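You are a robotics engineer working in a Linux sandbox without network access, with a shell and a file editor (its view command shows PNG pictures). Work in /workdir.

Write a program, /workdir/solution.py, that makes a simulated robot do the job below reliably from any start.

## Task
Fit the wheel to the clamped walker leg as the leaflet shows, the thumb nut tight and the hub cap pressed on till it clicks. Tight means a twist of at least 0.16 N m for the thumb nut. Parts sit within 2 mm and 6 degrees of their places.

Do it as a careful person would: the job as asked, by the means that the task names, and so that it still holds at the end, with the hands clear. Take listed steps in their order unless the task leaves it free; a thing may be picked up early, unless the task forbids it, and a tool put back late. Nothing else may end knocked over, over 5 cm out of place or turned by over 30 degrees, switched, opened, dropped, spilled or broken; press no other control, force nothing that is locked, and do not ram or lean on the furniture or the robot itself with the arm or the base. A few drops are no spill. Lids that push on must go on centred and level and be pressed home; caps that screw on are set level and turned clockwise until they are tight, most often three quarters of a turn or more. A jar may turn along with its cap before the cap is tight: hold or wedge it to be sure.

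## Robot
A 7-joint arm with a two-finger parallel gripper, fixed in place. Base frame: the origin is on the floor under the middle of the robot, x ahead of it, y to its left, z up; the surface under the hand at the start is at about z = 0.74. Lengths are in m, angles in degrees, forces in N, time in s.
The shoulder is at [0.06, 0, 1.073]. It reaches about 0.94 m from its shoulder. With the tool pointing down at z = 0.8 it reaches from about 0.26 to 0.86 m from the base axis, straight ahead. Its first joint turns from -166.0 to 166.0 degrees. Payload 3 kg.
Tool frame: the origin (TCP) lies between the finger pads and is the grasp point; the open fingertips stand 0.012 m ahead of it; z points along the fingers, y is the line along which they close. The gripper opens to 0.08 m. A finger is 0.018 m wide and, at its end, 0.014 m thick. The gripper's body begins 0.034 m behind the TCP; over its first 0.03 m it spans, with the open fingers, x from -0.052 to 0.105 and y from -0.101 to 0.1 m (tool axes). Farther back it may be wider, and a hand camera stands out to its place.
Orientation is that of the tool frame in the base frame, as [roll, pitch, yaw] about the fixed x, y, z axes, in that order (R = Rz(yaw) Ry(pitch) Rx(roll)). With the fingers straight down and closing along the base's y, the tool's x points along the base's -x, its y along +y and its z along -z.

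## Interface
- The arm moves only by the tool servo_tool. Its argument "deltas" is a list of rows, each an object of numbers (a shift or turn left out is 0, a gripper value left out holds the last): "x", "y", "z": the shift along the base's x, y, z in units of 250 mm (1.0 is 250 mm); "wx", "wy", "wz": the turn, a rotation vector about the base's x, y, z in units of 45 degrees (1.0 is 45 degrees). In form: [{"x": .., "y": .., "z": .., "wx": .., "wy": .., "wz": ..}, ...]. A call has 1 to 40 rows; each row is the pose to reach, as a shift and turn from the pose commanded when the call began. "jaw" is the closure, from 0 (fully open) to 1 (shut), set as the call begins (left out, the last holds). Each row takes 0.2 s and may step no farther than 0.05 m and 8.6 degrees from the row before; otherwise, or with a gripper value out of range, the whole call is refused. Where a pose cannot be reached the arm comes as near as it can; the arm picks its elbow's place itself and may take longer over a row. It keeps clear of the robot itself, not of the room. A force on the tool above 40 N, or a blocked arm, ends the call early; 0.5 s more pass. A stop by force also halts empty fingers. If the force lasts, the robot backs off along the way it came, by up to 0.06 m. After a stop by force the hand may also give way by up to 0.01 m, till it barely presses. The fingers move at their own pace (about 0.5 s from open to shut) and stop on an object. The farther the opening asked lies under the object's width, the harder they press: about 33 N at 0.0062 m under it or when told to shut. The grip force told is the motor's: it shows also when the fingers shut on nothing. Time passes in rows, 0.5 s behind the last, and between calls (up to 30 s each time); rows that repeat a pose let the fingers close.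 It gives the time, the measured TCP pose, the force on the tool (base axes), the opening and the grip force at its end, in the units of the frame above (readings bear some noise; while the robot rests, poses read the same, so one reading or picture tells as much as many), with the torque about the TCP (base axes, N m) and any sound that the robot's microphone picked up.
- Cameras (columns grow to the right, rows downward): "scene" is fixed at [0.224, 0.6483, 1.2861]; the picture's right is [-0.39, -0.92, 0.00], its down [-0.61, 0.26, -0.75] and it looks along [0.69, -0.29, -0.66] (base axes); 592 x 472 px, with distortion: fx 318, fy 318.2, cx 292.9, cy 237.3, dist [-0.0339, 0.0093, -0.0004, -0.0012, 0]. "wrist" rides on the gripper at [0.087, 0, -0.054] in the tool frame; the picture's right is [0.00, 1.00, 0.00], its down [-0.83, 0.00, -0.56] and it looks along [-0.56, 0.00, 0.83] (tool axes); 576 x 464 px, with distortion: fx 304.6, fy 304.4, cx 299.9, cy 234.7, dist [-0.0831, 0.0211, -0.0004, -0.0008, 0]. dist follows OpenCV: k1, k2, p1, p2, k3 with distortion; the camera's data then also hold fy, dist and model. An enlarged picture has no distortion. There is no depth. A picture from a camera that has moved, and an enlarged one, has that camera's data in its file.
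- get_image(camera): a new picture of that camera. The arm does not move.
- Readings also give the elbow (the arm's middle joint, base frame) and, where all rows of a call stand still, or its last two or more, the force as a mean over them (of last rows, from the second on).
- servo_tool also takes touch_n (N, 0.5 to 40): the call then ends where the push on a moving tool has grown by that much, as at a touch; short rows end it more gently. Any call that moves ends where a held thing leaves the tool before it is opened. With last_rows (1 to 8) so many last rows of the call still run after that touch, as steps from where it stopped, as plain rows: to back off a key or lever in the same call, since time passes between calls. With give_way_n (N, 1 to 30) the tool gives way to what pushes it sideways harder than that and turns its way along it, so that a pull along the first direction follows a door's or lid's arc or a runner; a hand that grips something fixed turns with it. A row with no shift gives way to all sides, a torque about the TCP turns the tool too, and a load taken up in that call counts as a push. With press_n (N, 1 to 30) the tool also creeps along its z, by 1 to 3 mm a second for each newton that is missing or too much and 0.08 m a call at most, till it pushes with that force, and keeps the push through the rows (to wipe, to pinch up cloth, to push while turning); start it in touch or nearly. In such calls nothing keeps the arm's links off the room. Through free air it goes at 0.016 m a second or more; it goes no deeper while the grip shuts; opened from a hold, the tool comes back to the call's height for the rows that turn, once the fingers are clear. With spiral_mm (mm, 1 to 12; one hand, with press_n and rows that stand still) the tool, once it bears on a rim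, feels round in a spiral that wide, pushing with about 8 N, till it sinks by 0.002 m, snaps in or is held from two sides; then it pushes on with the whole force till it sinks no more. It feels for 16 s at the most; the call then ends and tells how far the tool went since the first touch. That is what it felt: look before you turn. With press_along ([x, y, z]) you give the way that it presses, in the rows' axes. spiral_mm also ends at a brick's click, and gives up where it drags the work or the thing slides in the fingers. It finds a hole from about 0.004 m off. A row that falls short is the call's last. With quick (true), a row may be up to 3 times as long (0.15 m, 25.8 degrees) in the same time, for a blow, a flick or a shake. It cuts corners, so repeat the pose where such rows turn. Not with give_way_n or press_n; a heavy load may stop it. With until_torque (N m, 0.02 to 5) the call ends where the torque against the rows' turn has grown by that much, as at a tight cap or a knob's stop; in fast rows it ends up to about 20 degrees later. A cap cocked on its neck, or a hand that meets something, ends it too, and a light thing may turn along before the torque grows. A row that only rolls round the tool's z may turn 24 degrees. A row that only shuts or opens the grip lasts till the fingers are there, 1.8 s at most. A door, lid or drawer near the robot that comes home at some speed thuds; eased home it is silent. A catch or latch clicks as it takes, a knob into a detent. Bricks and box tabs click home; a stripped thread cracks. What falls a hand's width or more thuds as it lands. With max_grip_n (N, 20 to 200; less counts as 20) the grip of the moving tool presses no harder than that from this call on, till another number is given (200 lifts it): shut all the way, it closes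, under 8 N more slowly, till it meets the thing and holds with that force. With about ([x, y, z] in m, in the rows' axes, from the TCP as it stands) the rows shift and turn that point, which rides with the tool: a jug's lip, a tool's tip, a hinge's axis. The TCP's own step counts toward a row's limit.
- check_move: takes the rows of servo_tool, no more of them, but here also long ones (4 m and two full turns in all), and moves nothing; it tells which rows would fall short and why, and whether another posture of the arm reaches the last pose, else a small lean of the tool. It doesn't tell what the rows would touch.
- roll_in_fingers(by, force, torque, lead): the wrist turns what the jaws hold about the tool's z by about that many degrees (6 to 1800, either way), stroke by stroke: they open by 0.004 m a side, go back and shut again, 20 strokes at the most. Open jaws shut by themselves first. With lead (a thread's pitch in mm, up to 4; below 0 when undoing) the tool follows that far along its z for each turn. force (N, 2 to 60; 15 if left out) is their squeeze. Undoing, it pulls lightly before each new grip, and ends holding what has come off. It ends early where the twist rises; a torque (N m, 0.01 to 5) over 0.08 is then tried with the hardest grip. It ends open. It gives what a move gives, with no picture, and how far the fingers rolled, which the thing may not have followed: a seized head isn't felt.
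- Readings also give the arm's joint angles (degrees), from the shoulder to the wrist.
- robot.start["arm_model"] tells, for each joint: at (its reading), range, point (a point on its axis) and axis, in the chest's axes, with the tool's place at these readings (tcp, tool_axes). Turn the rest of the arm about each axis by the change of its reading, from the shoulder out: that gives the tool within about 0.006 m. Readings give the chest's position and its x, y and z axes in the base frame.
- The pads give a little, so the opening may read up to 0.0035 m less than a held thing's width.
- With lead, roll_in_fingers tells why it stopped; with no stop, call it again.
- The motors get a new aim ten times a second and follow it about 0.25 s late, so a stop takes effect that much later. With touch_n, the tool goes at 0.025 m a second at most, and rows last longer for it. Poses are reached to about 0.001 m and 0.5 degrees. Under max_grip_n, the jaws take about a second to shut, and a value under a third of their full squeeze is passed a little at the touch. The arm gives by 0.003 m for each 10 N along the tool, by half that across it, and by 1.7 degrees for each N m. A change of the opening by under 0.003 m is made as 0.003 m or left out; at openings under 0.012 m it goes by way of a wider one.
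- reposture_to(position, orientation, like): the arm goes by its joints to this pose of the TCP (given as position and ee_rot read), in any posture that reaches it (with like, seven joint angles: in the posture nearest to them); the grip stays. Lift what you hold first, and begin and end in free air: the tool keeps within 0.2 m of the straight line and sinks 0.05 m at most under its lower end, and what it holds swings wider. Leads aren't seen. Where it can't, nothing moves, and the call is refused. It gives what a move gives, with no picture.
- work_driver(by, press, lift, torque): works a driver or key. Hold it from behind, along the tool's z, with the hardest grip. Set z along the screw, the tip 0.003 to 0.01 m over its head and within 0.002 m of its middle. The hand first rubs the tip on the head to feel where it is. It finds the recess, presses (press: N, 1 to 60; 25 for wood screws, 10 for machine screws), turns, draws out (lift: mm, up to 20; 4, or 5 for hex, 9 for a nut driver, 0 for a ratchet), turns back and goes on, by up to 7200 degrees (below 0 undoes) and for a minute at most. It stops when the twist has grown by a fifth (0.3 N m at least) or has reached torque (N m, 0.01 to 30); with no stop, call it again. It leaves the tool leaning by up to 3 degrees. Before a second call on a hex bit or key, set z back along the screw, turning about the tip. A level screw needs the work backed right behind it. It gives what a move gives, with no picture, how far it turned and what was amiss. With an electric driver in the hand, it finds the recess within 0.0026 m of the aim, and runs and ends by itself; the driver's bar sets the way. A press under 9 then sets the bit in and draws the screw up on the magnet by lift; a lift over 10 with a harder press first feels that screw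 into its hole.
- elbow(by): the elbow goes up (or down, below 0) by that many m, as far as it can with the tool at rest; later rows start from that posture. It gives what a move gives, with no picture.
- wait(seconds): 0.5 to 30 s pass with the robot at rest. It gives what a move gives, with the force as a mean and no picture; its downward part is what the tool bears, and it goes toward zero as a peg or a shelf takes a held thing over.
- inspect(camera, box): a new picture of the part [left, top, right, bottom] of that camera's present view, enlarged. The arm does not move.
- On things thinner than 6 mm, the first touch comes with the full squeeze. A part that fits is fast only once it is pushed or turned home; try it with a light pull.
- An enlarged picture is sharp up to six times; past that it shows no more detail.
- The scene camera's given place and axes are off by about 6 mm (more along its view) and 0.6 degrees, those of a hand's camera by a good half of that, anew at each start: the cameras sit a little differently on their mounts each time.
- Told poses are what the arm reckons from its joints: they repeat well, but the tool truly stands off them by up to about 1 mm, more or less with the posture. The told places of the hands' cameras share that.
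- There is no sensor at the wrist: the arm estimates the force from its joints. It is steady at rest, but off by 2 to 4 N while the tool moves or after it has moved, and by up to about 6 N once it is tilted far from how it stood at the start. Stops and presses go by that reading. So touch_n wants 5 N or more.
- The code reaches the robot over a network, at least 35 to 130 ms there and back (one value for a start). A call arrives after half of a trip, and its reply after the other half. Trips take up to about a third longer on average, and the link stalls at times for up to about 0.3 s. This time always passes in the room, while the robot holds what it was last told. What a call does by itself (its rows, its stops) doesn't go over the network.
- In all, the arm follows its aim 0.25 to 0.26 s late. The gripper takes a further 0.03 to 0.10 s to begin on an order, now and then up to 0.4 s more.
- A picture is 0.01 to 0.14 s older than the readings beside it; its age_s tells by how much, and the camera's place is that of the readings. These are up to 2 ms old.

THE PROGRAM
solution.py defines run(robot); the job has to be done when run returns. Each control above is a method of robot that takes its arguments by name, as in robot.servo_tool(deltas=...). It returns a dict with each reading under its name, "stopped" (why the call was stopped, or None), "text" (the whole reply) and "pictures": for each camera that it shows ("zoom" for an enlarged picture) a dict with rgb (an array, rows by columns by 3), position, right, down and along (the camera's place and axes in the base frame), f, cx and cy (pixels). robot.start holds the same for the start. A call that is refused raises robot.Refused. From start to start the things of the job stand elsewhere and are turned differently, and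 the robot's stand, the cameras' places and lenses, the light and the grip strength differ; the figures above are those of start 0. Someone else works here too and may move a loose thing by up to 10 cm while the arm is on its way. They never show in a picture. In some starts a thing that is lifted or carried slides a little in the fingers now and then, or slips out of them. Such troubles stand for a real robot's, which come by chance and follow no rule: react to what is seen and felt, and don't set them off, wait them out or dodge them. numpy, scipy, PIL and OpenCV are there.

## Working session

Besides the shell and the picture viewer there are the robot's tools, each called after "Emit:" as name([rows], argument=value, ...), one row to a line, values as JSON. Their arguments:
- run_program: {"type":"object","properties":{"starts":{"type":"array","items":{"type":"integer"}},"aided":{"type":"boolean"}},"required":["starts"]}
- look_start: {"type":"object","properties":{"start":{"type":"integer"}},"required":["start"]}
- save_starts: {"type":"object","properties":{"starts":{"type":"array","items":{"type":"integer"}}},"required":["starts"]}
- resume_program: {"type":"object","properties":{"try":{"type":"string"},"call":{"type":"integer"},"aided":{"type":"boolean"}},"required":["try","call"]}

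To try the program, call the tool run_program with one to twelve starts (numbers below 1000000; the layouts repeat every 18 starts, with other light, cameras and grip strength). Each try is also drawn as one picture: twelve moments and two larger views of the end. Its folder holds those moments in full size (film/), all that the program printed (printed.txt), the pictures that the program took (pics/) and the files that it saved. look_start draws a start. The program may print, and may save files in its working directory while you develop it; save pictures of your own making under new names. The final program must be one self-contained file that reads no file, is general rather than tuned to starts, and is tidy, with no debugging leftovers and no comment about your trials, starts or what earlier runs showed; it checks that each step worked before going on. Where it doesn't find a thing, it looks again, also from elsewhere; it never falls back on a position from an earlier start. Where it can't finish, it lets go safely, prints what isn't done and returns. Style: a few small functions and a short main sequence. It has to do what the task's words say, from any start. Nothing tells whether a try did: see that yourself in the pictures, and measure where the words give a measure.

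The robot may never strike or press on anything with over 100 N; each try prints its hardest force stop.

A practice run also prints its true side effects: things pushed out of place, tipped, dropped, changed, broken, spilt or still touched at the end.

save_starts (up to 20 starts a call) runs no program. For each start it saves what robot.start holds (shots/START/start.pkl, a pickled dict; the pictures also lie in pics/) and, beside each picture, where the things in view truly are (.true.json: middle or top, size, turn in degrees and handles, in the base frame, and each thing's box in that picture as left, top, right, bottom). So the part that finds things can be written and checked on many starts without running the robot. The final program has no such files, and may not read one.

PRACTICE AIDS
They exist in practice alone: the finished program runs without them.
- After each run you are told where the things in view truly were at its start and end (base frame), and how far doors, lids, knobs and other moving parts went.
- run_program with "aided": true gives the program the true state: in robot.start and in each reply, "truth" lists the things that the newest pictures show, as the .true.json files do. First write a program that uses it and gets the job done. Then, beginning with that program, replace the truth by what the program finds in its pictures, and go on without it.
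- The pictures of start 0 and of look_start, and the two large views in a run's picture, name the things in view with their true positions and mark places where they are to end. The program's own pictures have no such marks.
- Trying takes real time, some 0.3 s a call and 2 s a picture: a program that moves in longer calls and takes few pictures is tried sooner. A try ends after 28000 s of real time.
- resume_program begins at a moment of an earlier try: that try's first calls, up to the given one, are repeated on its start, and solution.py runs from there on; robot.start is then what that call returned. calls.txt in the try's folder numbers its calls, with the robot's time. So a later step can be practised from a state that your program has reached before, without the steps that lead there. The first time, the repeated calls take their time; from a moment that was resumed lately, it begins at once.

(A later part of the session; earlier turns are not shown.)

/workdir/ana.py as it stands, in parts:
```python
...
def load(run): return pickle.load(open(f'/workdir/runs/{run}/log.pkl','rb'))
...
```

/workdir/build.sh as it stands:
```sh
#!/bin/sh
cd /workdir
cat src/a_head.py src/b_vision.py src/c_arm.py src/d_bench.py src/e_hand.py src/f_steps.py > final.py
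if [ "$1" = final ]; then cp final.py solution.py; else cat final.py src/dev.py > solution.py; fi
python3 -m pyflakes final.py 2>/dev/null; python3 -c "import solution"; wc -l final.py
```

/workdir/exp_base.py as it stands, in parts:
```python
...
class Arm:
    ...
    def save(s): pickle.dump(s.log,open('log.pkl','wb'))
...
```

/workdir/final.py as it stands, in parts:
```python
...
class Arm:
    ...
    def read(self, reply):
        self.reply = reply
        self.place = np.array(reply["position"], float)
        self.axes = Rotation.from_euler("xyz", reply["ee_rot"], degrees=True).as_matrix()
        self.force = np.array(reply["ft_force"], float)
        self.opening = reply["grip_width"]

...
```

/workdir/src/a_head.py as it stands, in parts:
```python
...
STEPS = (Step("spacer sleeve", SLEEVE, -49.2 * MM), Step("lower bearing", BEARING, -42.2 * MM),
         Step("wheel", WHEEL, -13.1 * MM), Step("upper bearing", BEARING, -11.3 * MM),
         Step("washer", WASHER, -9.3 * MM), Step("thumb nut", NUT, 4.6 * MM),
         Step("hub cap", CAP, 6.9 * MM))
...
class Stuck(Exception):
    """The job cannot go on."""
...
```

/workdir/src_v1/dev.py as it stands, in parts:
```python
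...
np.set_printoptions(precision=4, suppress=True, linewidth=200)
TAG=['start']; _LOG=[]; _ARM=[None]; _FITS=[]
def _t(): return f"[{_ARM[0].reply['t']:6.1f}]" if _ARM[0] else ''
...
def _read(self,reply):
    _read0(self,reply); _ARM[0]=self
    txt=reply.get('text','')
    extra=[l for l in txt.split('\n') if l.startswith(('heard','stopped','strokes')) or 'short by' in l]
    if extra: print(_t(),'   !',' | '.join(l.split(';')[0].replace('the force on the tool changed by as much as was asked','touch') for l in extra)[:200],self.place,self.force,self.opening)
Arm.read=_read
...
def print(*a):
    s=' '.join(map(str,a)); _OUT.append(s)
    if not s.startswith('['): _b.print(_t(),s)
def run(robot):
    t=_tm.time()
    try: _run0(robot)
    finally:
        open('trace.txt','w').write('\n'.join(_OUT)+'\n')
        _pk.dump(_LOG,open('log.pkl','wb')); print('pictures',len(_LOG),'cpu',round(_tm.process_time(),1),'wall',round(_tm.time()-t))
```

```bash
cd /workdir && grep -n -A40 "plan_grasp  thumb nut" runs/018_start210/trace.txt | tail -42 | cut -c1-230; echo; grep -c "touch" runs/018_start208/trace.txt; cut -c1-150 runs/018_start208/trace.txt | sed -n 1,200p | grep -v "seen S\|look_closely" | tail -50
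```

```text
46:[ 240.6] plan_grasp  thumb nut [0.472  0.4564 0.7622] -> G([0.472  0.4564 0.7642] yaw -0 lean 0) 
47-[ 245.5] look_closely  thumb nut [0.472  0.4564 0.7622] -> S([0.472  0.4561 0.7621] tilt 0.3 q0.80) 
48-[ 255.9]    seen S([0.6145 0.5399 0.9121] tilt 0.1 q0.51) pic 39
49-[ 255.9] measure_hold  thumb nut H([-0.3 -0.   1.9] ax [-0.2  0.3] lean 0) -> H([-0.3  0.   2.1] ax [-0.2  0.3] lean 0) 
50-[ 261.7]    ! stopped in row 7: touch [0.6148 0.5402 0.8785] [-0.1 -0.4  1.4] 0.0257
51-[ 313.0]    ! strokes: 5 [0.6146 0.5399 0.8767] [-1.7 -0.7  1.6] 0.0409
52-[ 364.1]    ! strokes: 5 [0.6155 0.5403 0.8739] [-0.2 -1.   2.6] 0.0409
53-[ 422.8]    ! strokes: 6 [0.6143 0.5399 0.8716] [ 0.2 -1.4  2.3] 0.0403
54-[ 481.3]    ! strokes: 5 [0.6157 0.5401 0.8722] [-1.8 -0.4 -0.8] 0.0413
55-[ 546.9]    ! strokes: 6 | stopped: the twist at the wrist rose to the torque asked for [0.6151 0.5402 0.8711] [ 1.2 -1.6  1.8] 0.0406
56-[ 555.1] twists_while_turning  21 -> [0.06, 0.09, 0.16, 0.1, 0.05, 0.12, -0.04] grip 0.0
57-[ 579.5] twists_while_turning  69 -> [0.27, 0.21, 0.1, 0.11, 0.12, 0.11, -0.01, -0.05, 0.11, 0.24, 0.23, 0.16, 0.24, 0.32, 0.31, 0.11, 0.04, 0.07, 0.01, 0.19, 0.16, 0.11, 0.13] grip 26.4
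58-[ 580.6] turn_nut_home  [0.6149 0.5402 0.8711] -> 0.2129 
59-[ 639.7]    ! strokes: 5 [0.6148 0.5405 0.8708] [-1.1  0.6  1.2] 0.0409
60-[ 708.8]    ! strokes: 9 [0.615  0.5404 0.8705] [-0.6  0.7 -0.2] 0.0409
61-[ 712.7]    seen S([0.6154 0.5401 0.8682] tilt 0.5 q0.53) pic 40
62-[ 712.7] height_on_axle  thumb nut -> -0.0001 axle [0.6149 0.5402 0.8642]
63-[ 782.3]    ! strokes: 8 | stopped: the twist at the wrist rose to the torque asked for [0.6153 0.5392 0.8715] [-1.2  0.6 -0.6] 0.0399
64-[ 792.0] twists_while_turning  21 -> [0.0, -0.07, -0.03, 0.02, 0.0, -0.04, -0.01] grip 0.0
65-[ 816.5] twists_while_turning  69 -> [0.13, 0.25, 0.14, 0.01, 0.02, 0.03, 0.03, -0.06, 0.04, 0.2, 0.3, 0.15, 0.08, 0.12, 0.18, 0.16, -0.02, 0.07, 0.15, 0.24, 0.34, 0.15, 0.28] grip 27.0
66-[ 817.6] turn_nut_home  [0.6149 0.5402 0.8715] -> 0.2752 
67-[ 820.6]    seen S([0.6154 0.5401 0.8684] tilt 0.6 q0.54) pic 41
68-[ 820.6] height_on_axle  thumb nut -> 0.0002 axle [0.6149 0.5402 0.8642]
69-[ 820.6] plan_grasp  hub cap [0.4662 0.5312 0.7604] -> G([0.4662 0.5312 0.7651] yaw -0 lean 0) 
70-[ 825.7] look_closely  hub cap [0.4662 0.5312 0.7604] -> S([0.4662 0.5313 0.7601] tilt 0.2 q1.00) 
71-[ 836.3]    seen S([0.6143 0.5399 0.91  ] tilt 0.6 q0.69) pic 43
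72-[ 836.3] measure_hold  hub cap H([0.2 0.  4.5] ax [ 0.2 -0.1] lean 0) -> H([0.2 0.  4.1] ax [ 0.2 -0.1] lean 0) 
73-[ 841.2]    ! stopped in row 7: touch [0.615  0.54   0.8764] [-0.5  0.1  2.8] 0.0337
74-[ 846.1]    ! heard: snap [0.6155 0.5402 0.8752] [-3.2 -3.8 11.5] 0.0337
75-[ 850.8]    seen S([0.6153 0.5398 0.8708] tilt 0.3 q0.94) pic 44
76-[ 850.8] height_on_axle  hub cap -> 0.0002 axle [0.6149 0.5402 0.8642]
77-The wheel is fitted, the thumb nut is tight and the hub cap has clicked on.

3
[   2.6] find_board  -> None [0.426  0.4163 0.749 ] yaw -0.0
[   5.0] survey  0 0 0 -> None wheel [[0.417, 0.624]]; hub cap [[0.422, 0.323]]; bearing [[0.352, 0.223], [0.427, 0.223], [0.419, 0.322]]; washer [[0.
[  37.8] calibrate_camera  -> None [ 0.0852 -0.0027 -0.0523] [0.426  0.4163 0.749 ]
[  50.1] find_axle  -> None [0.5149 0.4402 0.8636]
[  52.8] survey  -> None wheel [[0.42, 0.621]]; hub cap [[0.424, 0.32]]; bearing [[0.429, 0.219], [0.354, 0.219], [0.422, 0.318]]; washer [[0.355, 0.2
[  52.8] plan_grasp  spacer sleeve [0.3906 0.4235 0.763 ] -> G([0.3906 0.4235 0.764 ] yaw -10 lean 0) 
[  79.2] measure_hold  spacer sleeve H([-0.1  0.   0.9] ax [0. 0.] lean 0) -> H([-0.1 -0.   0.8] ax [0. 0.] lean 0) 
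[  88.2] thread_on  0.8346 -> True [0.5152 0.4402 0.8348] [0.8 1.  1.1]
[  92.7] height_on_axle  spacer sleeve -> 0.0000 axle [0.515  0.4401 0.8636]
[  92.7] plan_grasp  bearing [0.429  0.2195 0.763 ] -> G([0.429  0.2195 0.7695] yaw -10 lean 0) 
[ 109.9] measure_hold  bearing H([ 0.1 -0.   7.1] ax [-0.1  0. ] lean 0) -> H([0.1 0.  6.9] ax [-0.1  0. ] lean 0) 
[ 118.5] thread_on  0.8346 -> True [0.5151 0.4401 0.835 ] [ 0.2 -0.3  0.5]
[ 123.0] height_on_axle  lower bearing -> 0.0004 axle [0.5151 0.4401 0.8636]
[ 123.0] plan_grasp  wheel [0.42   0.6213 0.783 ] -> None 
[ 133.9] survey  0 0 0 -> None wheel [[0.421, 0.622]]; hub cap [[0.424, 0.32]]; bearing [[0.354, 0.22], [0.422, 0.318]]; washer [[0.355, 0.295], [0.43
[ 133.9] plan_grasp  wheel [0.421  0.6223 0.783 ] -> G([0.421  0.6223 0.7845] yaw -0 lean 0) 
[ 164.3] measure_hold  wheel H([0.4 0.  1.9] ax [0.  0.3] lean 0) -> H([ 0.4 -0.   1.9] ax [0.  0.3] lean 0) 
[ 174.3] thread_on  0.8524 -> True [0.5158 0.4397 0.8529] [ 0.2 -0.7  0.6]
[ 178.9] height_on_axle  wheel -> 0.0004 axle [0.5151 0.4401 0.8636]
[ 178.9] plan_grasp  bearing [0.354  0.2201 0.763 ] -> G([0.354  0.2201 0.7695] yaw -0 lean 0) 
[ 197.1] measure_hold  bearing H([ 0.1 -0.   6.7] ax [-0.   0.1] lean 0) -> H([0.1 0.  6.7] ax [-0.   0.1] lean 0) 
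[ 204.4] thread_on  0.8644 -> True [0.515  0.4398 0.8645] [-0.1  0.   1.5]
[ 208.6] height_on_axle  upper bearing -> 0.0031 axle [0.5151 0.4401 0.8636]
[ 216.6]    ! stopped in row 9: touch [0.5159 0.4402 0.8648] [ 0.7 -0.7  2.1] 0.0129
[ 223.7]    ! stopped in row 9: touch [0.5151 0.4405 0.8651] [-0.3 -0.7  1.9] 0.0129
[ 224.5] push_home  upper bearing 0.0031 -> True 
[ 226.5] height_on_axle  upper bearing -> 0.0003 axle [0.5151 0.4401 0.8636]
[ 226.5] plan_grasp  washer [0.3546 0.2951 0.758 ] -> G([0.3546 0.2951 0.766 ] yaw -0 lean 0) 
[ 245.2] measure_hold  washer H([-0.3  0.   7.8] ax [-0.3  0.2] lean 0) -> H([-0.3 -0.   7.2] ax [-0.3  0.2] lean 0) 
[ 250.0] thread_on  0.8644 -> True [0.5145 0.4398 0.8643] [-0.2 -1.5  0. ]
[ 254.2] height_on_axle  washer -> -0.0004 axle [0.5151 0.4401 0.8636]
[ 254.2] plan_grasp  thumb nut [0.402  0.4751 0.762 ] -> G([0.402  0.4751 0.764 ] yaw 20 lean 0) 
[ 271.7] measure_hold  thumb nut H([-0.1  0.   1.8] ax [-0.3  0.1] lean 0) -> H([-0.1  0.   1.3] ax [-0.3  0.1] lean 0) 
[ 277.5]    ! stopped in row 7: touch [0.5149 0.4404 0.8773] [-0.2 -0.6  2.1] 0.0258
[ 328.9]    ! strokes: 6 [0.5147 0.4404 0.8747] [ 1.6 -0.6 -0.2] 0.0412
[ 380.2]    ! strokes: 6 [0.5141 0.4404 0.8728] [ 2.  -1.4  0.7] 0.0409
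[ 439.0]    ! strokes: 7 | stopped: the twist at the wrist rose to the torque asked for [0.5145 0.4401 0.8703] [ 1.1 -0.2  0.5] 0.0406
[ 447.1] twists_while_turning  21 -> [-0.02, -0.09, -0.2, -0.13, -0.05, -0.16, -0.1] grip 0.0
[ 471.5] twists_while_turning  69 -> [0.07, 0.15, 0.26, 0.27, 0.38, 0.28, 0.36, 0.08, 0.11, 0.1, 0.23, 0.06, 0.24, 0.35, 0.26, 0.27, 0.16, 0.11, -0.02
[ 472.7] turn_nut_home  [0.5151 0.4401 0.8703] -> 0.4471 
[ 475.7] height_on_axle  thumb nut -> -0.0002 axle [0.5151 0.4401 0.8636]
[ 475.7] plan_grasp  hub cap [0.4242 0.3197 0.7602] -> G([0.4242 0.3197 0.7649] yaw -0 lean 0) 
[ 491.5] measure_hold  hub cap H([-0.2 -0.   4.7] ax [0.1 0. ] lean 0) -> H([-0.2  0.   4.2] ax [0.1 0. ] lean 0) 
[ 500.3]    ! heard: snap [0.5149 0.4404 0.875 ] [-2.9 -4.5 12.7] 0.0339
[ 505.2] height_on_axle  hub cap -> 0.0002 axle [0.5151 0.4401 0.8636]
The wheel is fitted, the thumb nut is tight and the hub cap has clicked on.
```

```bash
cd /workdir && for r in runs/018*; do echo $r $(grep -h "turn_nut_home" $r/trace.txt | awk '{print $NF}') "| push" $(grep -c push_home $r/trace.txt) "| notseen" $(grep -c "NOT SEEN" $r/trace.txt) "| h" $(grep height_on_axle $r/trace.txt | grep -v "NOT SEEN" | sed 's/.*-> \([^ ]*\) .*/\1/' | tr '\n' ' '); done; sed -n 1,400p runs/018_start208/calls.txt | cut -c1-110 | awk 'NR%12==0'
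```

```text
runs/018_start200 0.4200 | push 1 | notseen 3 | h None -0.0001 0.0003 0.0004 0.0020 0.0007 -0.0002 0.0007 0.0007
runs/018_start201 0.3424 | push 1 | notseen 0 | h -0.0000 0.0004 0.0003 0.0033 0.0004 0.0002 0.0005 0.0008
runs/018_start202 0.4271 | push 0 | notseen 1 | h -0.0002 0.0003 -0.0007 0.0004 -0.0002 0.0005 0.0007
runs/018_start203 0.3224 | push 0 | notseen 0 | h -0.0007 -0.0001 -0.0003 0.0014 -0.0001 -0.0004 -0.0003
runs/018_start204 0.3086 | push 0 | notseen 0 | h -0.0006 0.0002 0.0010 0.0008 0.0006 -0.0000 0.0006
runs/018_start205 0.3105 | push 0 | notseen 1 | h -0.0007 0.0002 -0.0008 0.0000 -0.0001 0.0001 0.0002
runs/018_start206 0.2886 | push 1 | notseen 2 | h -0.0008 0.0000 None 0.0005 0.0031 0.0005 -0.0005 -0.0001 0.0006
runs/018_start207 0.2805 | push 1 | notseen 0 | h -0.0004 -0.0001 0.0007 0.0030 0.0006 -0.0002 -0.0004 -0.0000
runs/018_start208 0.4471 | push 1 | notseen 0 | h 0.0000 0.0004 0.0004 0.0031 0.0003 -0.0004 -0.0002 0.0002
runs/018_start209 0.3310 | push 0 | notseen 0 | h -0.0004 -0.0004 0.0000 0.0006 0.0002 -0.0009 -0.0003
runs/018_start210 0.2129 0.2752 | push 0 | notseen 0 | h 0.0005 0.0007 -0.0002 0.0001 0.0003 -0.0001 0.0002 0.0002
runs/018_start211 0.3129 | push 0 | notseen 0 | h -0.0006 0.0005 -0.0000 0.0005 -0.0001 0.0000 0.0008
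12 20.5 s servo_tool
24 36.3 s servo_tool
36 52.9 s inspect
48 72.7 s servo_tool
60 91.7 s servo_tool
72 107.7 s servo_tool
84 124.3 s check_move
96 125.2 s check_move
108 126.1 s check_move
120 127.0 s check_move
132 127.8 s check_move
144 128.7 s check_move
156 129.5 s check_move
168 130.4 s check_move
180 131.3 s check_move
192 134.0 s inspect
204 154.3 s servo_tool
216 175.5 s servo_tool
228 191.6 s servo_tool
240 207.6 s servo_tool
252 225.5 s servo_tool
264 239.9 s servo_tool
276 254.3 s inspect
288 270.1 s servo_tool
300 439.0 s roll_in_fingers
312 451.8 s servo_tool
324 463.6 s servo_tool
336 475.8 s inspect
348 491.5 s inspect
360 505.2 s servo_tool
```

```bash
cd /workdir && sed -n 76,86p runs/018_start208/calls.txt | cut -c1-200; cp solution.py /tmp/sol_dev.py; cat > solution.py <<'E'
import numpy as np
def run(robot):
    s=robot.start
    print(s['position'],s['ee_rot'],s.get('joint angles'))
    p=np.array(s['position'])
    for t in ([0.42,0.6213,0.8595],[0.42,0.6213,0.7845],[0.45,0.5,0.9]):
        d=(np.array(t)-p)/.25
        print(robot.check_move(deltas=[dict(x=d[0],y=d[1],z=d[2])])['text'])
    d=(np.array([0.42,0.6213,0.8595])-p)/.25; e=(np.array([0.42,0.6213,0.7845])-p)/.25
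    print(robot.check_move(deltas=[dict(x=d[0],y=d[1],z=d[2]),dict(x=e[0],y=e[1],z=e[2])])['text'])
E
```

```text
76 112.5 s servo_tool
77 116.3 s servo_tool
78 118.5 s servo_tool
79 119.7 s servo_tool
80 120.9 s servo_tool
81 122.0 s servo_tool
82 123.0 s servo_tool
83 123.1 s inspect
84 124.3 s check_move
85 124.4 s check_move
86 124.5 s check_move
```

Emit:
resume_program(try="018_start208", call=82)

```text
start 208: the program ran to its end; ended at 123 s after 4 calls; force stops 0; side effects: none; picture: runs/019_start208/film.png
truly, at the start (base frame, m): spacer sleeve middle [0.391, 0.424, 0.756], turned 100.0 degrees; wheel bearing middle [0.355, 0.22, 0.759], turned -90.0 degrees; walker wheel middle [0.42, 0.622, 0.766], turned -109.0 degrees; wheel bearing middle [0.43, 0.22, 0.759], turned -90.0 degrees; brass washer middle [0.355, 0.295, 0.758], turned -90.0 degrees; thumb nut middle [0.402, 0.475, 0.755], turned 85.0 degrees; hub cap middle [0.425, 0.32, 0.757], turned -90.0 degrees; clamped walker leg middle [0.515, 0.333, 0.806], turned -90.0 degrees; day cup middle [0.51, 0.026, 0.755], turned -90.0 degrees; wheel kit board middle [0.43, 0.42, 0.75], turned -90.0 degrees; day cup middle [0.58, 0.047, 0.755], turned -90.0 degrees
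truly, at the end (base frame, m): spacer sleeve middle [0.515, 0.44, 0.808], turned 110.0 degrees; wheel bearing middle [0.355, 0.22, 0.759], turned -90.0 degrees; walker wheel middle [0.42, 0.622, 0.766], turned -109.0 degrees; wheel bearing middle [0.515, 0.44, 0.818], turned -79.0 degrees; brass washer middle [0.355, 0.295, 0.758], turned -90.0 degrees; thumb nut middle [0.402, 0.475, 0.755], turned 85.0 degrees; hub cap middle [0.425, 0.32, 0.757], turned -90.0 degrees; clamped walker leg middle [0.515, 0.333, 0.806], turned -90.0 degrees; wheel kit board middle [0.43, 0.42, 0.75], turned -90.0 degrees; walker wheel leaflet middle [0.749, 0.498, 0.873], turned -92.0 degrees; day cup middle [0.58, 0.047, 0.755], turned -90.0 degrees; day cup middle [0.51, 0.026, 0.755], turned -90.0 degrees
[0.5153, 0.4403, 0.9135] [-179.8, -0.1, 180.0] [162.3, -71.6, -96.5, 102.4, -73.1, 80.3, 82.2]
would fall short: row 1 (row 1: joint 1 at its end (1 is at the shoulder); short by 0.195 m and 0.0 degrees; another posture of the arm reaches the last pose)
would fall short: row 1 (row 1: joint 1 at its end (1 is at the shoulder); short by 0.223 m and 0.0 degrees; another posture of the arm reaches the last pose)
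would fall short: row 1 (row 1: joint 1 at its end (1 is at the shoulder); short by 0.064 m and 0.0 degrees; another posture of the arm reaches the last pose)
would fall short: row 1, 2 (row 1: joint 1 at its end (1 is at the shoulder); short by 0.195 m and 0.0 degrees; another posture of the arm reaches the last pose)
```

View /workdir/runs/018_start208/film.png

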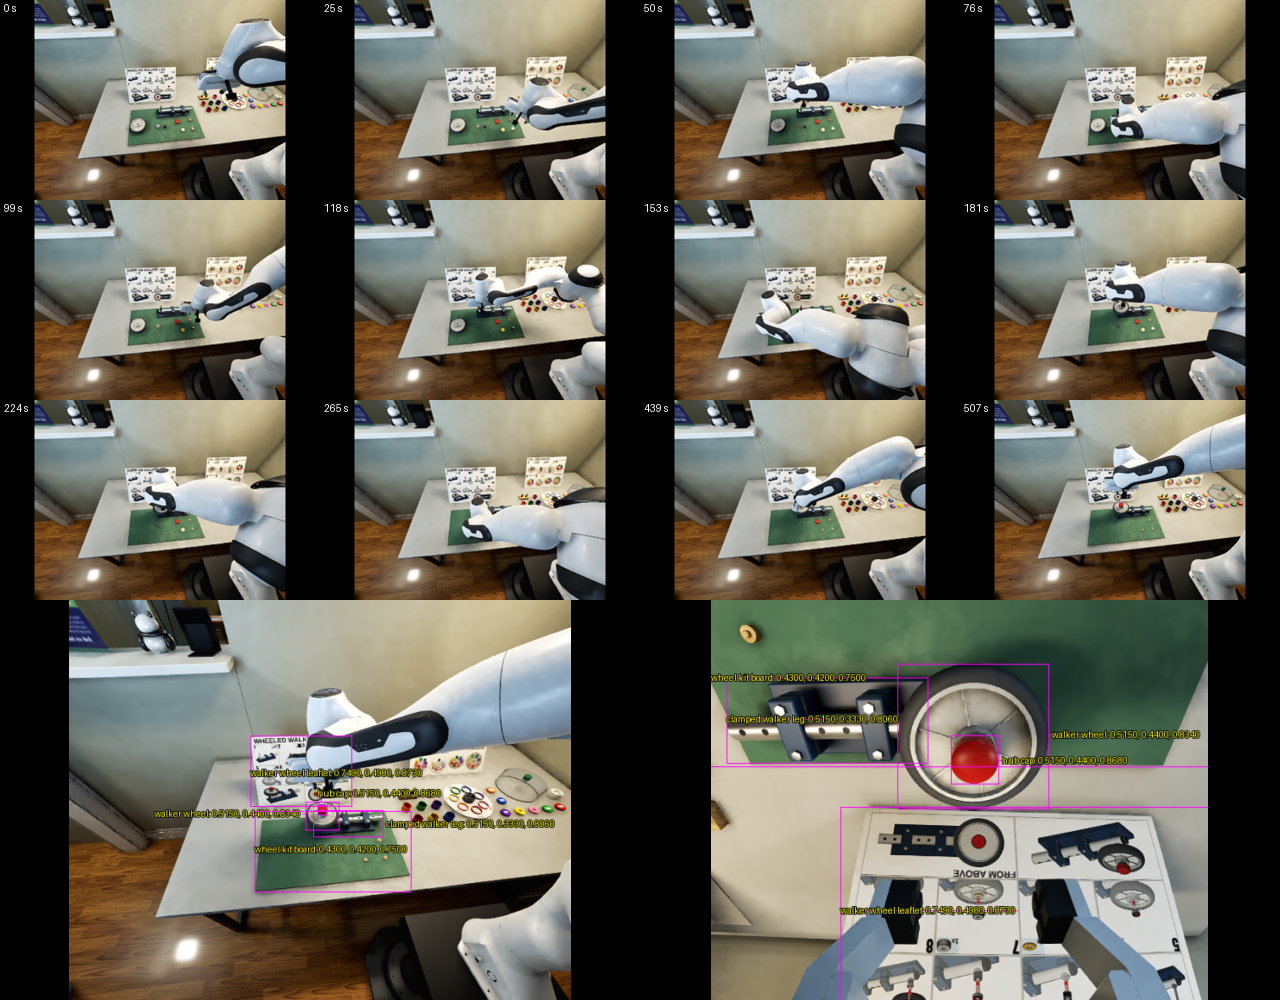

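```bash
cd /workdir && python3 - <<'E'
import pickle,glob,numpy as np
for s in range(18):
    d=pickle.load(open(f'shots/{s}/start.pkl','rb'))
    print(s,d['position'],d['ee_rot'],d['joint angles'],d['elbow'])
print(d['arm_model'])
E
```

```text
0 [0.4557, 0.2937, 1.0671] [180.0, 0.1, -179.9] [36.5, -9.1, 0.0, 129.6, 0.0, 59.4, 36.5] [0.085, 0.0191, 1.398]
1 [0.1751, 0.3708, 1.1078] [-180.0, 0.0, -180.0] [71.8, -29.9, 0.8, 142.7, 0.5, 67.1, 72.3] [0.0319, -0.081, 1.388]
2 [0.0118, 0.4182, 1.0905] [-180.0, 0.0, -180.0] [57.8, -28.3, 35.0, 139.1, 17.4, 65.8, 82.1] [-0.0279, -0.0509, 1.3829]
3 [0.1653, 0.4994, 1.0258] [180.0, 0.0, -180.0] [77.6, -3.3, 0.5, 129.6, 0.0, 53.7, 78.1] [0.0728, 0.0629, 1.3929]
4 [0.4242, -0.0131, 1.0328] [-180.0, -0.1, -179.9] [-1.0, -30.1, -1.0, 154.3, -0.7, 55.9, -1.6] [-0.0269, -0.0001, 1.3881]
5 [0.3978, -0.2773, 1.0396] [180.0, 0.0, 179.9] [9.0, -24.4, -46.2, 141.1, -20.5, 58.0, -23.3] [-0.0082, -0.071, 1.3841]
6 [0.3568, 0.3287, 1.0534] [-180.0, 0.0, -180.0] [47.7, -16.8, 0.2, 139.6, 0.1, 57.1, 47.8] [0.051, -0.009, 1.3988]
7 [0.3746, 0.3011, 1.0607] [-180.0, 0.0, -180.0] [43.7, -18.6, 0.0, 140.2, 0.0, 58.4, 43.7] [0.0439, -0.016, 1.399]
8 [0.2089, 0.3871, 1.0776] [-180.0, 0.0, 180.0] [68.2, -23.4, 0.7, 142.0, 0.3, 61.4, 68.7] [0.0411, -0.0461, 1.3959]
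9 [0.4298, 0.2248, 1.0437] [-180.0, 0.0, 180.0] [29.7, -17.9, 1.5, 142.2, 0.6, 55.8, 30.9] [0.0429, -0.0069, 1.399]
10 [0.29, 0.479, 1.1056] [179.9, 0.0, 180.0] [62.2, -4.2, 2.1, 118.3, 0.2, 65.8, 64.2] [0.085, 0.053, 1.3939]
11 [0.3314, 0.3678, 1.0791] [180.0, 0.0, 180.0] [53.4, -15.9, 0.1, 134.7, 0.1, 61.1, 53.5] [0.0559, -0.0051, 1.3999]
12 [0.248, 0.4508, 1.0113] [180.0, 0.0, -179.9] [65.7, -5.8, 1.7, 134.8, 0.2, 51.0, 67.2] [0.0782, 0.046, 1.396]
13 [0.5459, 0.021, 1.1043] [180.0, -0.1, -180.0] [1.9, -11.9, 0.5, 126.9, 0.1, 65.0, 2.4] [0.0759, 0.0008, 1.3991]
14 [0.3413, 0.4001, 1.0683] [-180.0, 0.0, -180.0] [54.5, -9.7, 0.4, 130.1, 0.1, 59.6, 54.9] [0.076, 0.0229, 1.398]
15 [0.505, -0.0772, 1.0384] [180.0, 0.0, 180.0] [-1.9, -14.3, -7.7, 139.4, -2.3, 54.8, -8.1] [0.0607, -0.011, 1.3989]
16 [0.3561, 0.1525, 1.0542] [-180.0, 0.0, -179.9] [25.9, -38.4, 1.2, 156.9, 0.9, 61.6, 26.4] [-0.059, -0.0559, 1.372]
17 [0.1512, 0.4513, 1.0945] [-180.0, 0.0, -180.0] [77.6, -16.1, 0.9, 132.6, 0.3, 63.4, 78.3] [0.0571, -0.0081, 1.3991]
{'at': [77.6, -16.05, 0.89, 132.6, 0.29, 63.44, 78.3], 'range': [[-164.0, 164.0], [-99.0, 99.0], [-164.0, 164.0], [6.0, 174.0], [-164.0, 164.0], [-33.0, 179.0], [-209.0, 119.0]], 'point': [[0.06, 0.0, 0.0], [0.06, 0.0, 0.0], [0.0412, -0.0853, 0.3037], [0.057, -0.0076, 0.3265], [0.1335, 0.365, 0.2286], [0.1335, 0.365, 0.2286], [0.1513, 0.4511, 0.1216]], 'axis': [[0.0, 0.0, 1.0], [-0.9767, 0.2147, 0.0], [-0.0594, -0.27, 0.961], [-0.9798, 0.2001, -0.0043], [0.1809, 0.876, -0.4471], [-0.9793, 0.2023, 0.0002], [-0.0002, 0.0001, -1.0]], 'slides': [False, False, False, False, False, False, False], 'tcp': [0.1513, 0.4512, 0.0216], 'tool_axes': [[-1.0, -0.0004, 0.0002], [-0.0005, 1.0, 0.0001], [-0.0002, 0.0001, -1.0]]}
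```

```bash
cd /workdir && cat > solution.py <<'E'
import numpy as np
def show(tag,r): print(tag,r['t'],r['position'],r['ee_rot'],r['joint angles'],r['elbow'])
def go(robot,r,t,step=0.035):
    p=np.array(r['position']); d=np.array(t)-p; n=int(np.linalg.norm(d)/step)+1
    return robot.servo_tool(deltas=[dict(zip('xyz',(d*min(k/n,1)/.25).tolist())) for k in range(1,n+2)])
def run(robot):
    r=robot.start; show('start',r)
    r=robot.elbow(by=0.3); show('elbow',r); print(r['text'][:600])
    r=robot.elbow(by=0.3); show('elbow',r); print(r['text'][:300])
    for t in ([0.42,0.62,0.9135],[0.42,0.62,0.86],[0.42,0.62,0.9135],[0.515,0.44,0.9135],[0.355,0.22,0.9135],[0.355,0.22,0.80],[0.355,0.22,0.9135],[0.515,0.44,0.9135],[0.355,0.22,0.9135],[0.515,0.44,0.9135]):
        r=go(robot,r,t); show('go',r)
    for k in range(4):
        r=robot.servo_tool(deltas=[{}]*10); show('rest',r)
E
```

```text
(no output)
```

Emit:
resume_program(try="018_start208", call=82)

```text
start 208: the program ran to its end; ended at 152 s after 16 calls; force stops 0; side effects: none; picture: runs/020_start208/film.png
truly, at the start (base frame, m): spacer sleeve middle [0.391, 0.424, 0.756], turned 100.0 degrees; wheel bearing middle [0.355, 0.22, 0.759], turned -90.0 degrees; walker wheel middle [0.42, 0.622, 0.766], turned -109.0 degrees; wheel bearing middle [0.43, 0.22, 0.759], turned -90.0 degrees; brass washer middle [0.355, 0.295, 0.758], turned -90.0 degrees; thumb nut middle [0.402, 0.475, 0.755], turned 85.0 degrees; hub cap middle [0.425, 0.32, 0.757], turned -90.0 degrees; clamped walker leg middle [0.515, 0.333, 0.806], turned -90.0 degrees; day cup middle [0.51, 0.026, 0.755], turned -90.0 degrees; wheel kit board middle [0.43, 0.42, 0.75], turned -90.0 degrees; day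 cup middle [0.58, 0.047, 0.755], turned -90.0 degrees
truly, at the end (base frame, m): spacer sleeve middle [0.515, 0.44, 0.808], turned 110.0 degrees; wheel bearing middle [0.355, 0.22, 0.759], turned -90.0 degrees; walker wheel middle [0.42, 0.622, 0.766], turned -109.0 degrees; wheel bearing middle [0.515, 0.44, 0.818], turned -79.0 degrees; brass washer middle [0.355, 0.295, 0.758], turned -90.0 degrees; thumb nut middle [0.402, 0.475, 0.755], turned 85.0 degrees; hub cap middle [0.425, 0.32, 0.757], turned -90.0 degrees; clamped walker leg middle [0.515, 0.333, 0.806], turned -90.0 degrees; wheel kit board middle [0.43, 0.42, 0.75], turned -90.0 degrees; walker wheel leaflet middle [0.749, 0.498, 0.873], turned -92.0 degrees; day cup middle [0.58, 0.047, 0.755], turned -90.0 degrees; day cup middle [0.51, 0.026, 0.755], turned -90.0 degrees

grasp_force: 0.0
joint angles: [163.4, -64.0, -101.8, 103.0, -66.3, 74.1, 80.3]
elbow: [0.362, -0.0061, 1.1959]
out of reach, approached as far as the arm can: row 1
chest position: [0.0, -0.0, 1.073]
chest axes: [[1.0, 0.0, 0.0], [0.0, 1.0, 0.0], [0.0, 0.0, 1.0]]
elbow 125.0 [0.5152, 0.4403, 0.9137] [-179.8, -0.1, 180.0] [163.8, -62.6, -102.9, 103.1, -65.0, 72.9, 79.8] [0.3599, -0.004, 1.202]
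t: 125.0
position: [0.5152, 0.4403, 0.9137]
ee_rot: [-179.8, -0.1, 180.0]
ft_force: [1.5, 0.1, 0.5]
wrist_torque: [-0.38, 0.06, -0.2]
grip_width: 0.0305
grasp_force: 0.1
joint angles: [163.8, -62.6, -102.9, 103.1, -65.0, 72.9, 79.8]
elbow: [0.3599, -0.004, 1.202]
out of reach, approached as far as t
go 125.8 [0.5082, 0.4531, 0.9142] [-179.8, -0.2, 180.0] [163.8, -77.3, -92.8, 101.2, -77.9, 85.1, 84.1] [0.3799, -0.0069, 1.1392]
go 126.6 [0.5073, 0.4546, 0.9137] [-179.9, -0.1, 180.0] [163.8, -81.1, -90.3, 101.1, -81.2, 88.2, 84.7] [0.3832, -0.0079, 1.121]
go 127.4 [0.5073, 0.4543, 0.9137] [-179.9, -0.1, 180.0] [163.7, -81.1, -90.2, 101.1, -81.3, 88.1, 84.7] [0.3832, -0.0079, 1.121]
go 128.4 [0.5147, 0.4398, 0.9137] [180.0, -0.1, 180.0] [161.6, -80.9, -90.2, 102.3, -81.1, 87.9, 83.7] [0.3821, -0.0199, 1.1221]
go 130.7 [0.3553, 0.2205, 0.913] [180.0, -0.1, 179.9] [114.1, -79.7, -81.7, 154.0, -78.0, 84.3, 88.3] [0.26, -0.249, 1.141]
go 132.3 [0.3547, 0.2201, 0.8001] [-179.9, -0.1, 180.0] [118.2, -80.4, -102.0, 152.9, -96.1, 76.1, 90.8] [0.2799, -0.2388, 1.1091]
go 133.9 [0.3551, 0.2193, 0.9131] [180.0, -0.1, 180.0] [113.9, -79.9, -81.7, 154.2, -78.1, 84.6, 88.2] [0.2601, -0.2501, 1.14]
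go 136.4 [0.515, 0.4407, 0.914] [-179.9, -0.1, 180.0] [161.8, -77.6, -92.4, 102.2, -78.3, 85.2, 83.3] [0.3801, -0.0179, 1.1368]
go 138.8 [0.3555, 0.2202, 0.914] [180.0, 0.0, 180.0] [114.0, -79.5, -81.6, 154.1, -77.9, 84.2, 88.2] [0.2601, -0.249, 1.1421]
go 141.3 [0.5141, 0.4399, 0.9131] [-179.9, -0.1, 180.0] [161.7, -76.8, -93.0, 102.5, -77.6, 84.4, 83.2] [0.3789, -0.019, 1.141]
rest 143.9 [0.5141, 0.4398, 0.9132] [-179.9, -0.1, 180.0] [161.7, -76.8, -93.0, 102.5, -77.6, 84.4, 83.2] [0.3789, -0.019, 1.141]
rest 146.5 [0.5141, 0.4398, 0.9132] [-179.9, -0.1, 180.0] [161.7, -76.8, -93.0, 102.5, -77.6, 84.4, 83.2] [0.3789, -0.019, 1.141]
rest 149.1 [0.5141, 0.4398, 0.9132] [-179.9, -0.1, 180.0] [161.7, -76.8, -93.0, 102.5, -77.6, 84.4, 83.2] [0.3789, -0.019, 1.141]
rest 151.7 [0.5141, 0.4398, 0.9132] [-179.9, -0.1, 180.0] [161.7, -76.8, -93.0, 102.5, -77.6, 84.4, 83.2] [0.3789, -0.019, 1.141]
```

```bash
cd /workdir && python3 - <<'E'
s=open('src/dev.py').read()
s=s.replace("    txt=reply.get('text','')\n","    txt=reply.get('text','')\n    _J.append((reply['t'],*reply['position'],*reply['ee_rot'],*reply['joint angles'],*reply['elbow']))\n")
s=s.replace("_FITS=[]","_J=[]")
s=s.replace("        _pk.dump(_LOG","        np.save('joints.npy',np.array(_J)); _pk.dump(_LOG")
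s=s.replace("or 'short by' in l]","or 'short by' in l or 'out of reach' in l]")
open('src/dev.py','w').write(s)
E
./build.sh; cat >> solution.py <<'E'
def do_step(bench, step, _d=do_step):
    if step is STEPS[4]: raise Stuck('enough')
    _d(bench, step)
E
cat runs/020_start208/printed.txt | head -30
```

```text
1039 final.py
start 123.0 [0.5153, 0.4403, 0.9135] [-179.8, -0.1, 180.0] [162.3, -71.6, -96.5, 102.4, -73.1, 80.3, 82.2] [0.3731, -0.014, 1.164]
elbow 124.1 [0.5153, 0.4402, 0.9136] [-179.8, -0.1, 180.0] [163.4, -64.0, -101.8, 103.0, -66.3, 74.1, 80.3] [0.362, -0.0061, 1.1959]
t: 124.1
position: [0.5153, 0.4402, 0.9136]
ee_rot: [-179.8, -0.1, 180.0]
ft_force: [1.7, 0.5, -0.2]
wrist_torque: [-0.29, 0.14, -0.12]
grip_width: 0.0305
grasp_force: 0.0
joint angles: [163.4, -64.0, -101.8, 103.0, -66.3, 74.1, 80.3]
elbow: [0.362, -0.0061, 1.1959]
out of reach, approached as far as the arm can: row 1
chest position: [0.0, -0.0, 1.073]
chest axes: [[1.0, 0.0, 0.0], [0.0, 1.0, 0.0], [0.0, 0.0, 1.0]]
elbow 125.0 [0.5152, 0.4403, 0.9137] [-179.8, -0.1, 180.0] [163.8, -62.6, -102.9, 103.1, -65.0, 72.9, 79.8] [0.3599, -0.004, 1.202]
t: 125.0
position: [0.5152, 0.4403, 0.9137]
ee_rot: [-179.8, -0.1, 180.0]
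ft_force: [1.5, 0.1, 0.5]
wrist_torque: [-0.38, 0.06, -0.2]
grip_width: 0.0305
grasp_force: 0.1
joint angles: [163.8, -62.6, -102.9, 103.1, -65.0, 72.9, 79.8]
elbow: [0.3599, -0.004, 1.202]
out of reach, approached as far as t
go 125.8 [0.5082, 0.4531, 0.9142] [-179.8, -0.2, 180.0] [163.8, -77.3, -92.8, 101.2, -77.9, 85.1, 84.1] [0.3799, -0.0069, 1.1392]
go 126.6 [0.5073, 0.4546, 0.9137] [-179.9, -0.1, 180.0] [163.8, -81.1, -90.3, 101.1, -81.2, 88.2, 84.7] [0.3832, -0.0079, 1.121]
go 127.4 [0.5073, 0.4543, 0.9137] [-179.9, -0.1, 180.0] [163.7, -81.1, -90.2, 101.1, -81.3, 88.1, 84.7] [0.3832, -0.0079, 1.121]
go 128.4 [0.5147, 0.4398, 0.9137] [180.0, -0.1, 180.0] [161.6, -80.9, -90.2, 102.3, -81.1, 87.9, 83.7] [0.3821, -0.0199, 1.1221]
go 130.7 [0.3553, 0.2205, 0.913] [180.0, -0.1, 179.9] [114.1, -79.7, -81.7, 154.0, -78.0, 84.3, 88.3] [0.26, -0.249, 1.141]
```

Emit:
run_program(starts=[208,201,203,210])

```text
start 208: the program ran to its end; ended at 230 s after 143 calls; force stops 0; side effects: none; picture: runs/021_start208/film.png
truly, at the start (base frame, m): spacer sleeve middle [0.391, 0.424, 0.756], turned 100.0 degrees; wheel bearing middle [0.355, 0.22, 0.759], turned -90.0 degrees; walker wheel middle [0.42, 0.622, 0.766], turned -109.0 degrees; wheel bearing middle [0.43, 0.22, 0.759], turned -90.0 degrees; brass washer middle [0.355, 0.295, 0.758], turned -90.0 degrees; thumb nut middle [0.402, 0.475, 0.755], turned 85.0 degrees; hub cap middle [0.425, 0.32, 0.757], turned -90.0 degrees; clamped walker leg middle [0.515, 0.333, 0.806], turned -90.0 degrees; day cup middle [0.51, 0.026, 0.755], turned -90.0 degrees; wheel kit board middle [0.43, 0.42, 0.75], turned -90.0 degrees; day cup middle [0.58, 0.047, 0.755], turned -90.0 degrees
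truly, at the end (base frame, m): wheel bearing middle [0.515, 0.44, 0.849], turned -90.0 degrees; walker wheel middle [0.515, 0.44, 0.834], turned -109.0 degrees; brass washer middle [0.355, 0.295, 0.758], turned -90.0 degrees; thumb nut middle [0.376, 0.488, 0.755], turned 55.0 degrees; hub cap middle [0.425, 0.32, 0.757], turned -90.0 degrees; clamped walker leg middle [0.515, 0.333, 0.806], turned -90.0 degrees; wheel kit board middle [0.43, 0.42, 0.75], turned -90.0 degrees; walker wheel leaflet middle [0.749, 0.498, 0.873], turned -92.0 degrees
[ 227.7] Stopped: enough. Not fitted: washer, thumb nut, hub cap.
[ 229.9] pictures 35 cpu 60.2 wall 219

start 201: the program ran to its end; ended at 266 s after 163 calls; force stops 0; side effects: none; picture: runs/021_start201/film.png
truly, at the start (base frame, m): spacer sleeve middle [0.45, 0.546, 0.756], turned -179.0 degrees; wheel bearing middle [0.355, 0.37, 0.759], turned -90.0 degrees; walker wheel middle [0.329, 0.746, 0.766], turned 160.0 degrees; wheel bearing middle [0.43, 0.37, 0.759], turned -90.0 degrees; brass washer middle [0.355, 0.445, 0.758], turned -90.0 degrees; thumb nut middle [0.385, 0.529, 0.755], turned -63.0 degrees; hub cap middle [0.427, 0.617, 0.757], turned 128.0 degrees; day cup middle [0.51, 0.176, 0.755], turned -90.0 degrees; day cup middle [0.51, 0.103, 0.755], turned -90.0 degrees; day cup middle [0.58, 0.197, 0.755], turned -90.0 degrees; day cup middle [0.58, 0.125, 0.755], turned -90.0 degrees; timer battery middle [0.66, 0.183, 0.769], turned -90.0 degrees; day cup middle [0.51, 0.03, 0.755], turned -90.0 degrees; clamped walker leg middle [0.515, 0.482, 0.806], turned -90.0 degrees; timer battery middle [0.66, 0.137, 0.769], turned -90.0 degrees; day cup middle [0.58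, 0.053, 0.755], turned -90.0 degrees
truly, at the end (base frame, m): wheel bearing middle [0.515, 0.59, 0.849], turned -89.0 degrees; walker wheel middle [0.516, 0.59, 0.834], turned 130.0 degrees; brass washer middle [0.355, 0.445, 0.758], turned -90.0 degrees; thumb nut middle [0.385, 0.529, 0.755], turned -63.0 degrees; hub cap middle [0.369, 0.612, 0.757], turned 127.0 degrees; clamped walker leg middle [0.515, 0.483, 0.806], turned -90.0 degrees; wheel kit board middle [0.43, 0.57, 0.75], turned -90.0 degrees; walker wheel leaflet middle [0.796, 0.493, 0.873], turned -89.0 degrees
[ 263.6] Stopped: enough. Not fitted: washer, thumb nut, hub cap.
[ 265.9] pictures 36 cpu 63.0 wall 223

start 203: the program ran to its end; ended at 280 s after 166 calls; force stops 0; side effects: none; picture: runs/021_start203/film.png
truly, at the start (base frame, m): spacer sleeve middle [0.665, -0.137, 0.756], turned -133.0 degrees; wheel bearing middle [0.477, -0.237, 0.759], turned -135.0 degrees; walker wheel middle [0.801, 0.03, 0.766], turned -81.0 degrees; wheel bearing middle [0.53, -0.29, 0.759], turned -135.0 degrees; brass washer middle [0.53, -0.184, 0.758], turned -135.0 degrees; thumb nut middle [0.591, -0.146, 0.755], turned 163.0 degrees; hub cap middle [0.714, -0.12, 0.757], turned 129.0 degrees; day cup middle [0.45, -0.484, 0.755], turned -135.0 degrees; day cup middle [0.398, -0.535, 0.755], turned -135.0 degrees; day cup middle [0.514, -0.518, 0.755], turned -135.0 degrees; day cup middle [0.463, -0.569, 0.755], turned -135.0 degrees; day cup middle [0.346, -0.587, 0.755], turned -135.0 degrees
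truly, at the end (base frame, m): wheel bearing middle [0.746, -0.195, 0.849], turned -136.0 degrees; walker wheel middle [0.746, -0.195, 0.834], turned -81.0 degrees; brass washer middle [0.53, -0.184, 0.758], turned -135.0 degrees; thumb nut middle [0.591, -0.146, 0.755], turned 163.0 degrees; hub cap middle [0.685, -0.061, 0.757], turned 126.0 degrees; clamped walker leg middle [0.67, -0.27, 0.806], turned -135.0 degrees; wheel kit board middle [0.672, -0.149, 0.75], turned -135.0 degrees; walker wheel leaflet middle [0.836, -0.465, 0.873], turned -128.0 degrees
[ 186.8] Another attempt is needed: the wheel is not in the fingers.
[ 278.2] Stopped: enough. Not fitted: washer, thumb nut, hub cap.
[ 280.4] pictures 44 cpu 80.2 wall 252

start 210: the program ran to its end; ended at 237 s after 147 calls; force stops 0; side effects: none; picture: runs/021_start210/film.png
truly, at the start (base frame, m): spacer sleeve middle [0.53, 0.58, 0.756], turned -91.0 degrees; wheel bearing middle [0.455, 0.32, 0.759], turned -90.0 degrees; walker wheel middle [0.457, 0.693, 0.766], turned 6.0 degrees; wheel bearing middle [0.53, 0.32, 0.759], turned -90.0 degrees; brass washer middle [0.455, 0.395, 0.758], turned -90.0 degrees; thumb nut middle [0.472, 0.456, 0.755], turned 77.0 degrees; hub cap middle [0.527, 0.499, 0.757], turned 73.0 degrees
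truly, at the end (base frame, m): wheel bearing middle [0.615, 0.54, 0.849], turned -90.0 degrees; walker wheel middle [0.615, 0.54, 0.834], turned -24.0 degrees; brass washer middle [0.455, 0.395, 0.758], turned -90.0 degrees; thumb nut middle [0.472, 0.456, 0.755], turned 77.0 degrees; hub cap middle [0.467, 0.534, 0.757], turned 74.0 degrees; clamped walker leg middle [0.615, 0.433, 0.806], turned -90.0 degrees; wheel kit board middle [0.53, 0.52, 0.75], turned -90.0 degrees; walker wheel leaflet middle [0.846, 0.632, 0.873], turned -82.0 degrees
[ 234.6] Stopped: enough. Not fitted: washer, thumb nut, hub cap.
[ 236.9] pictures 35 cpu 60.4 wall 218
```

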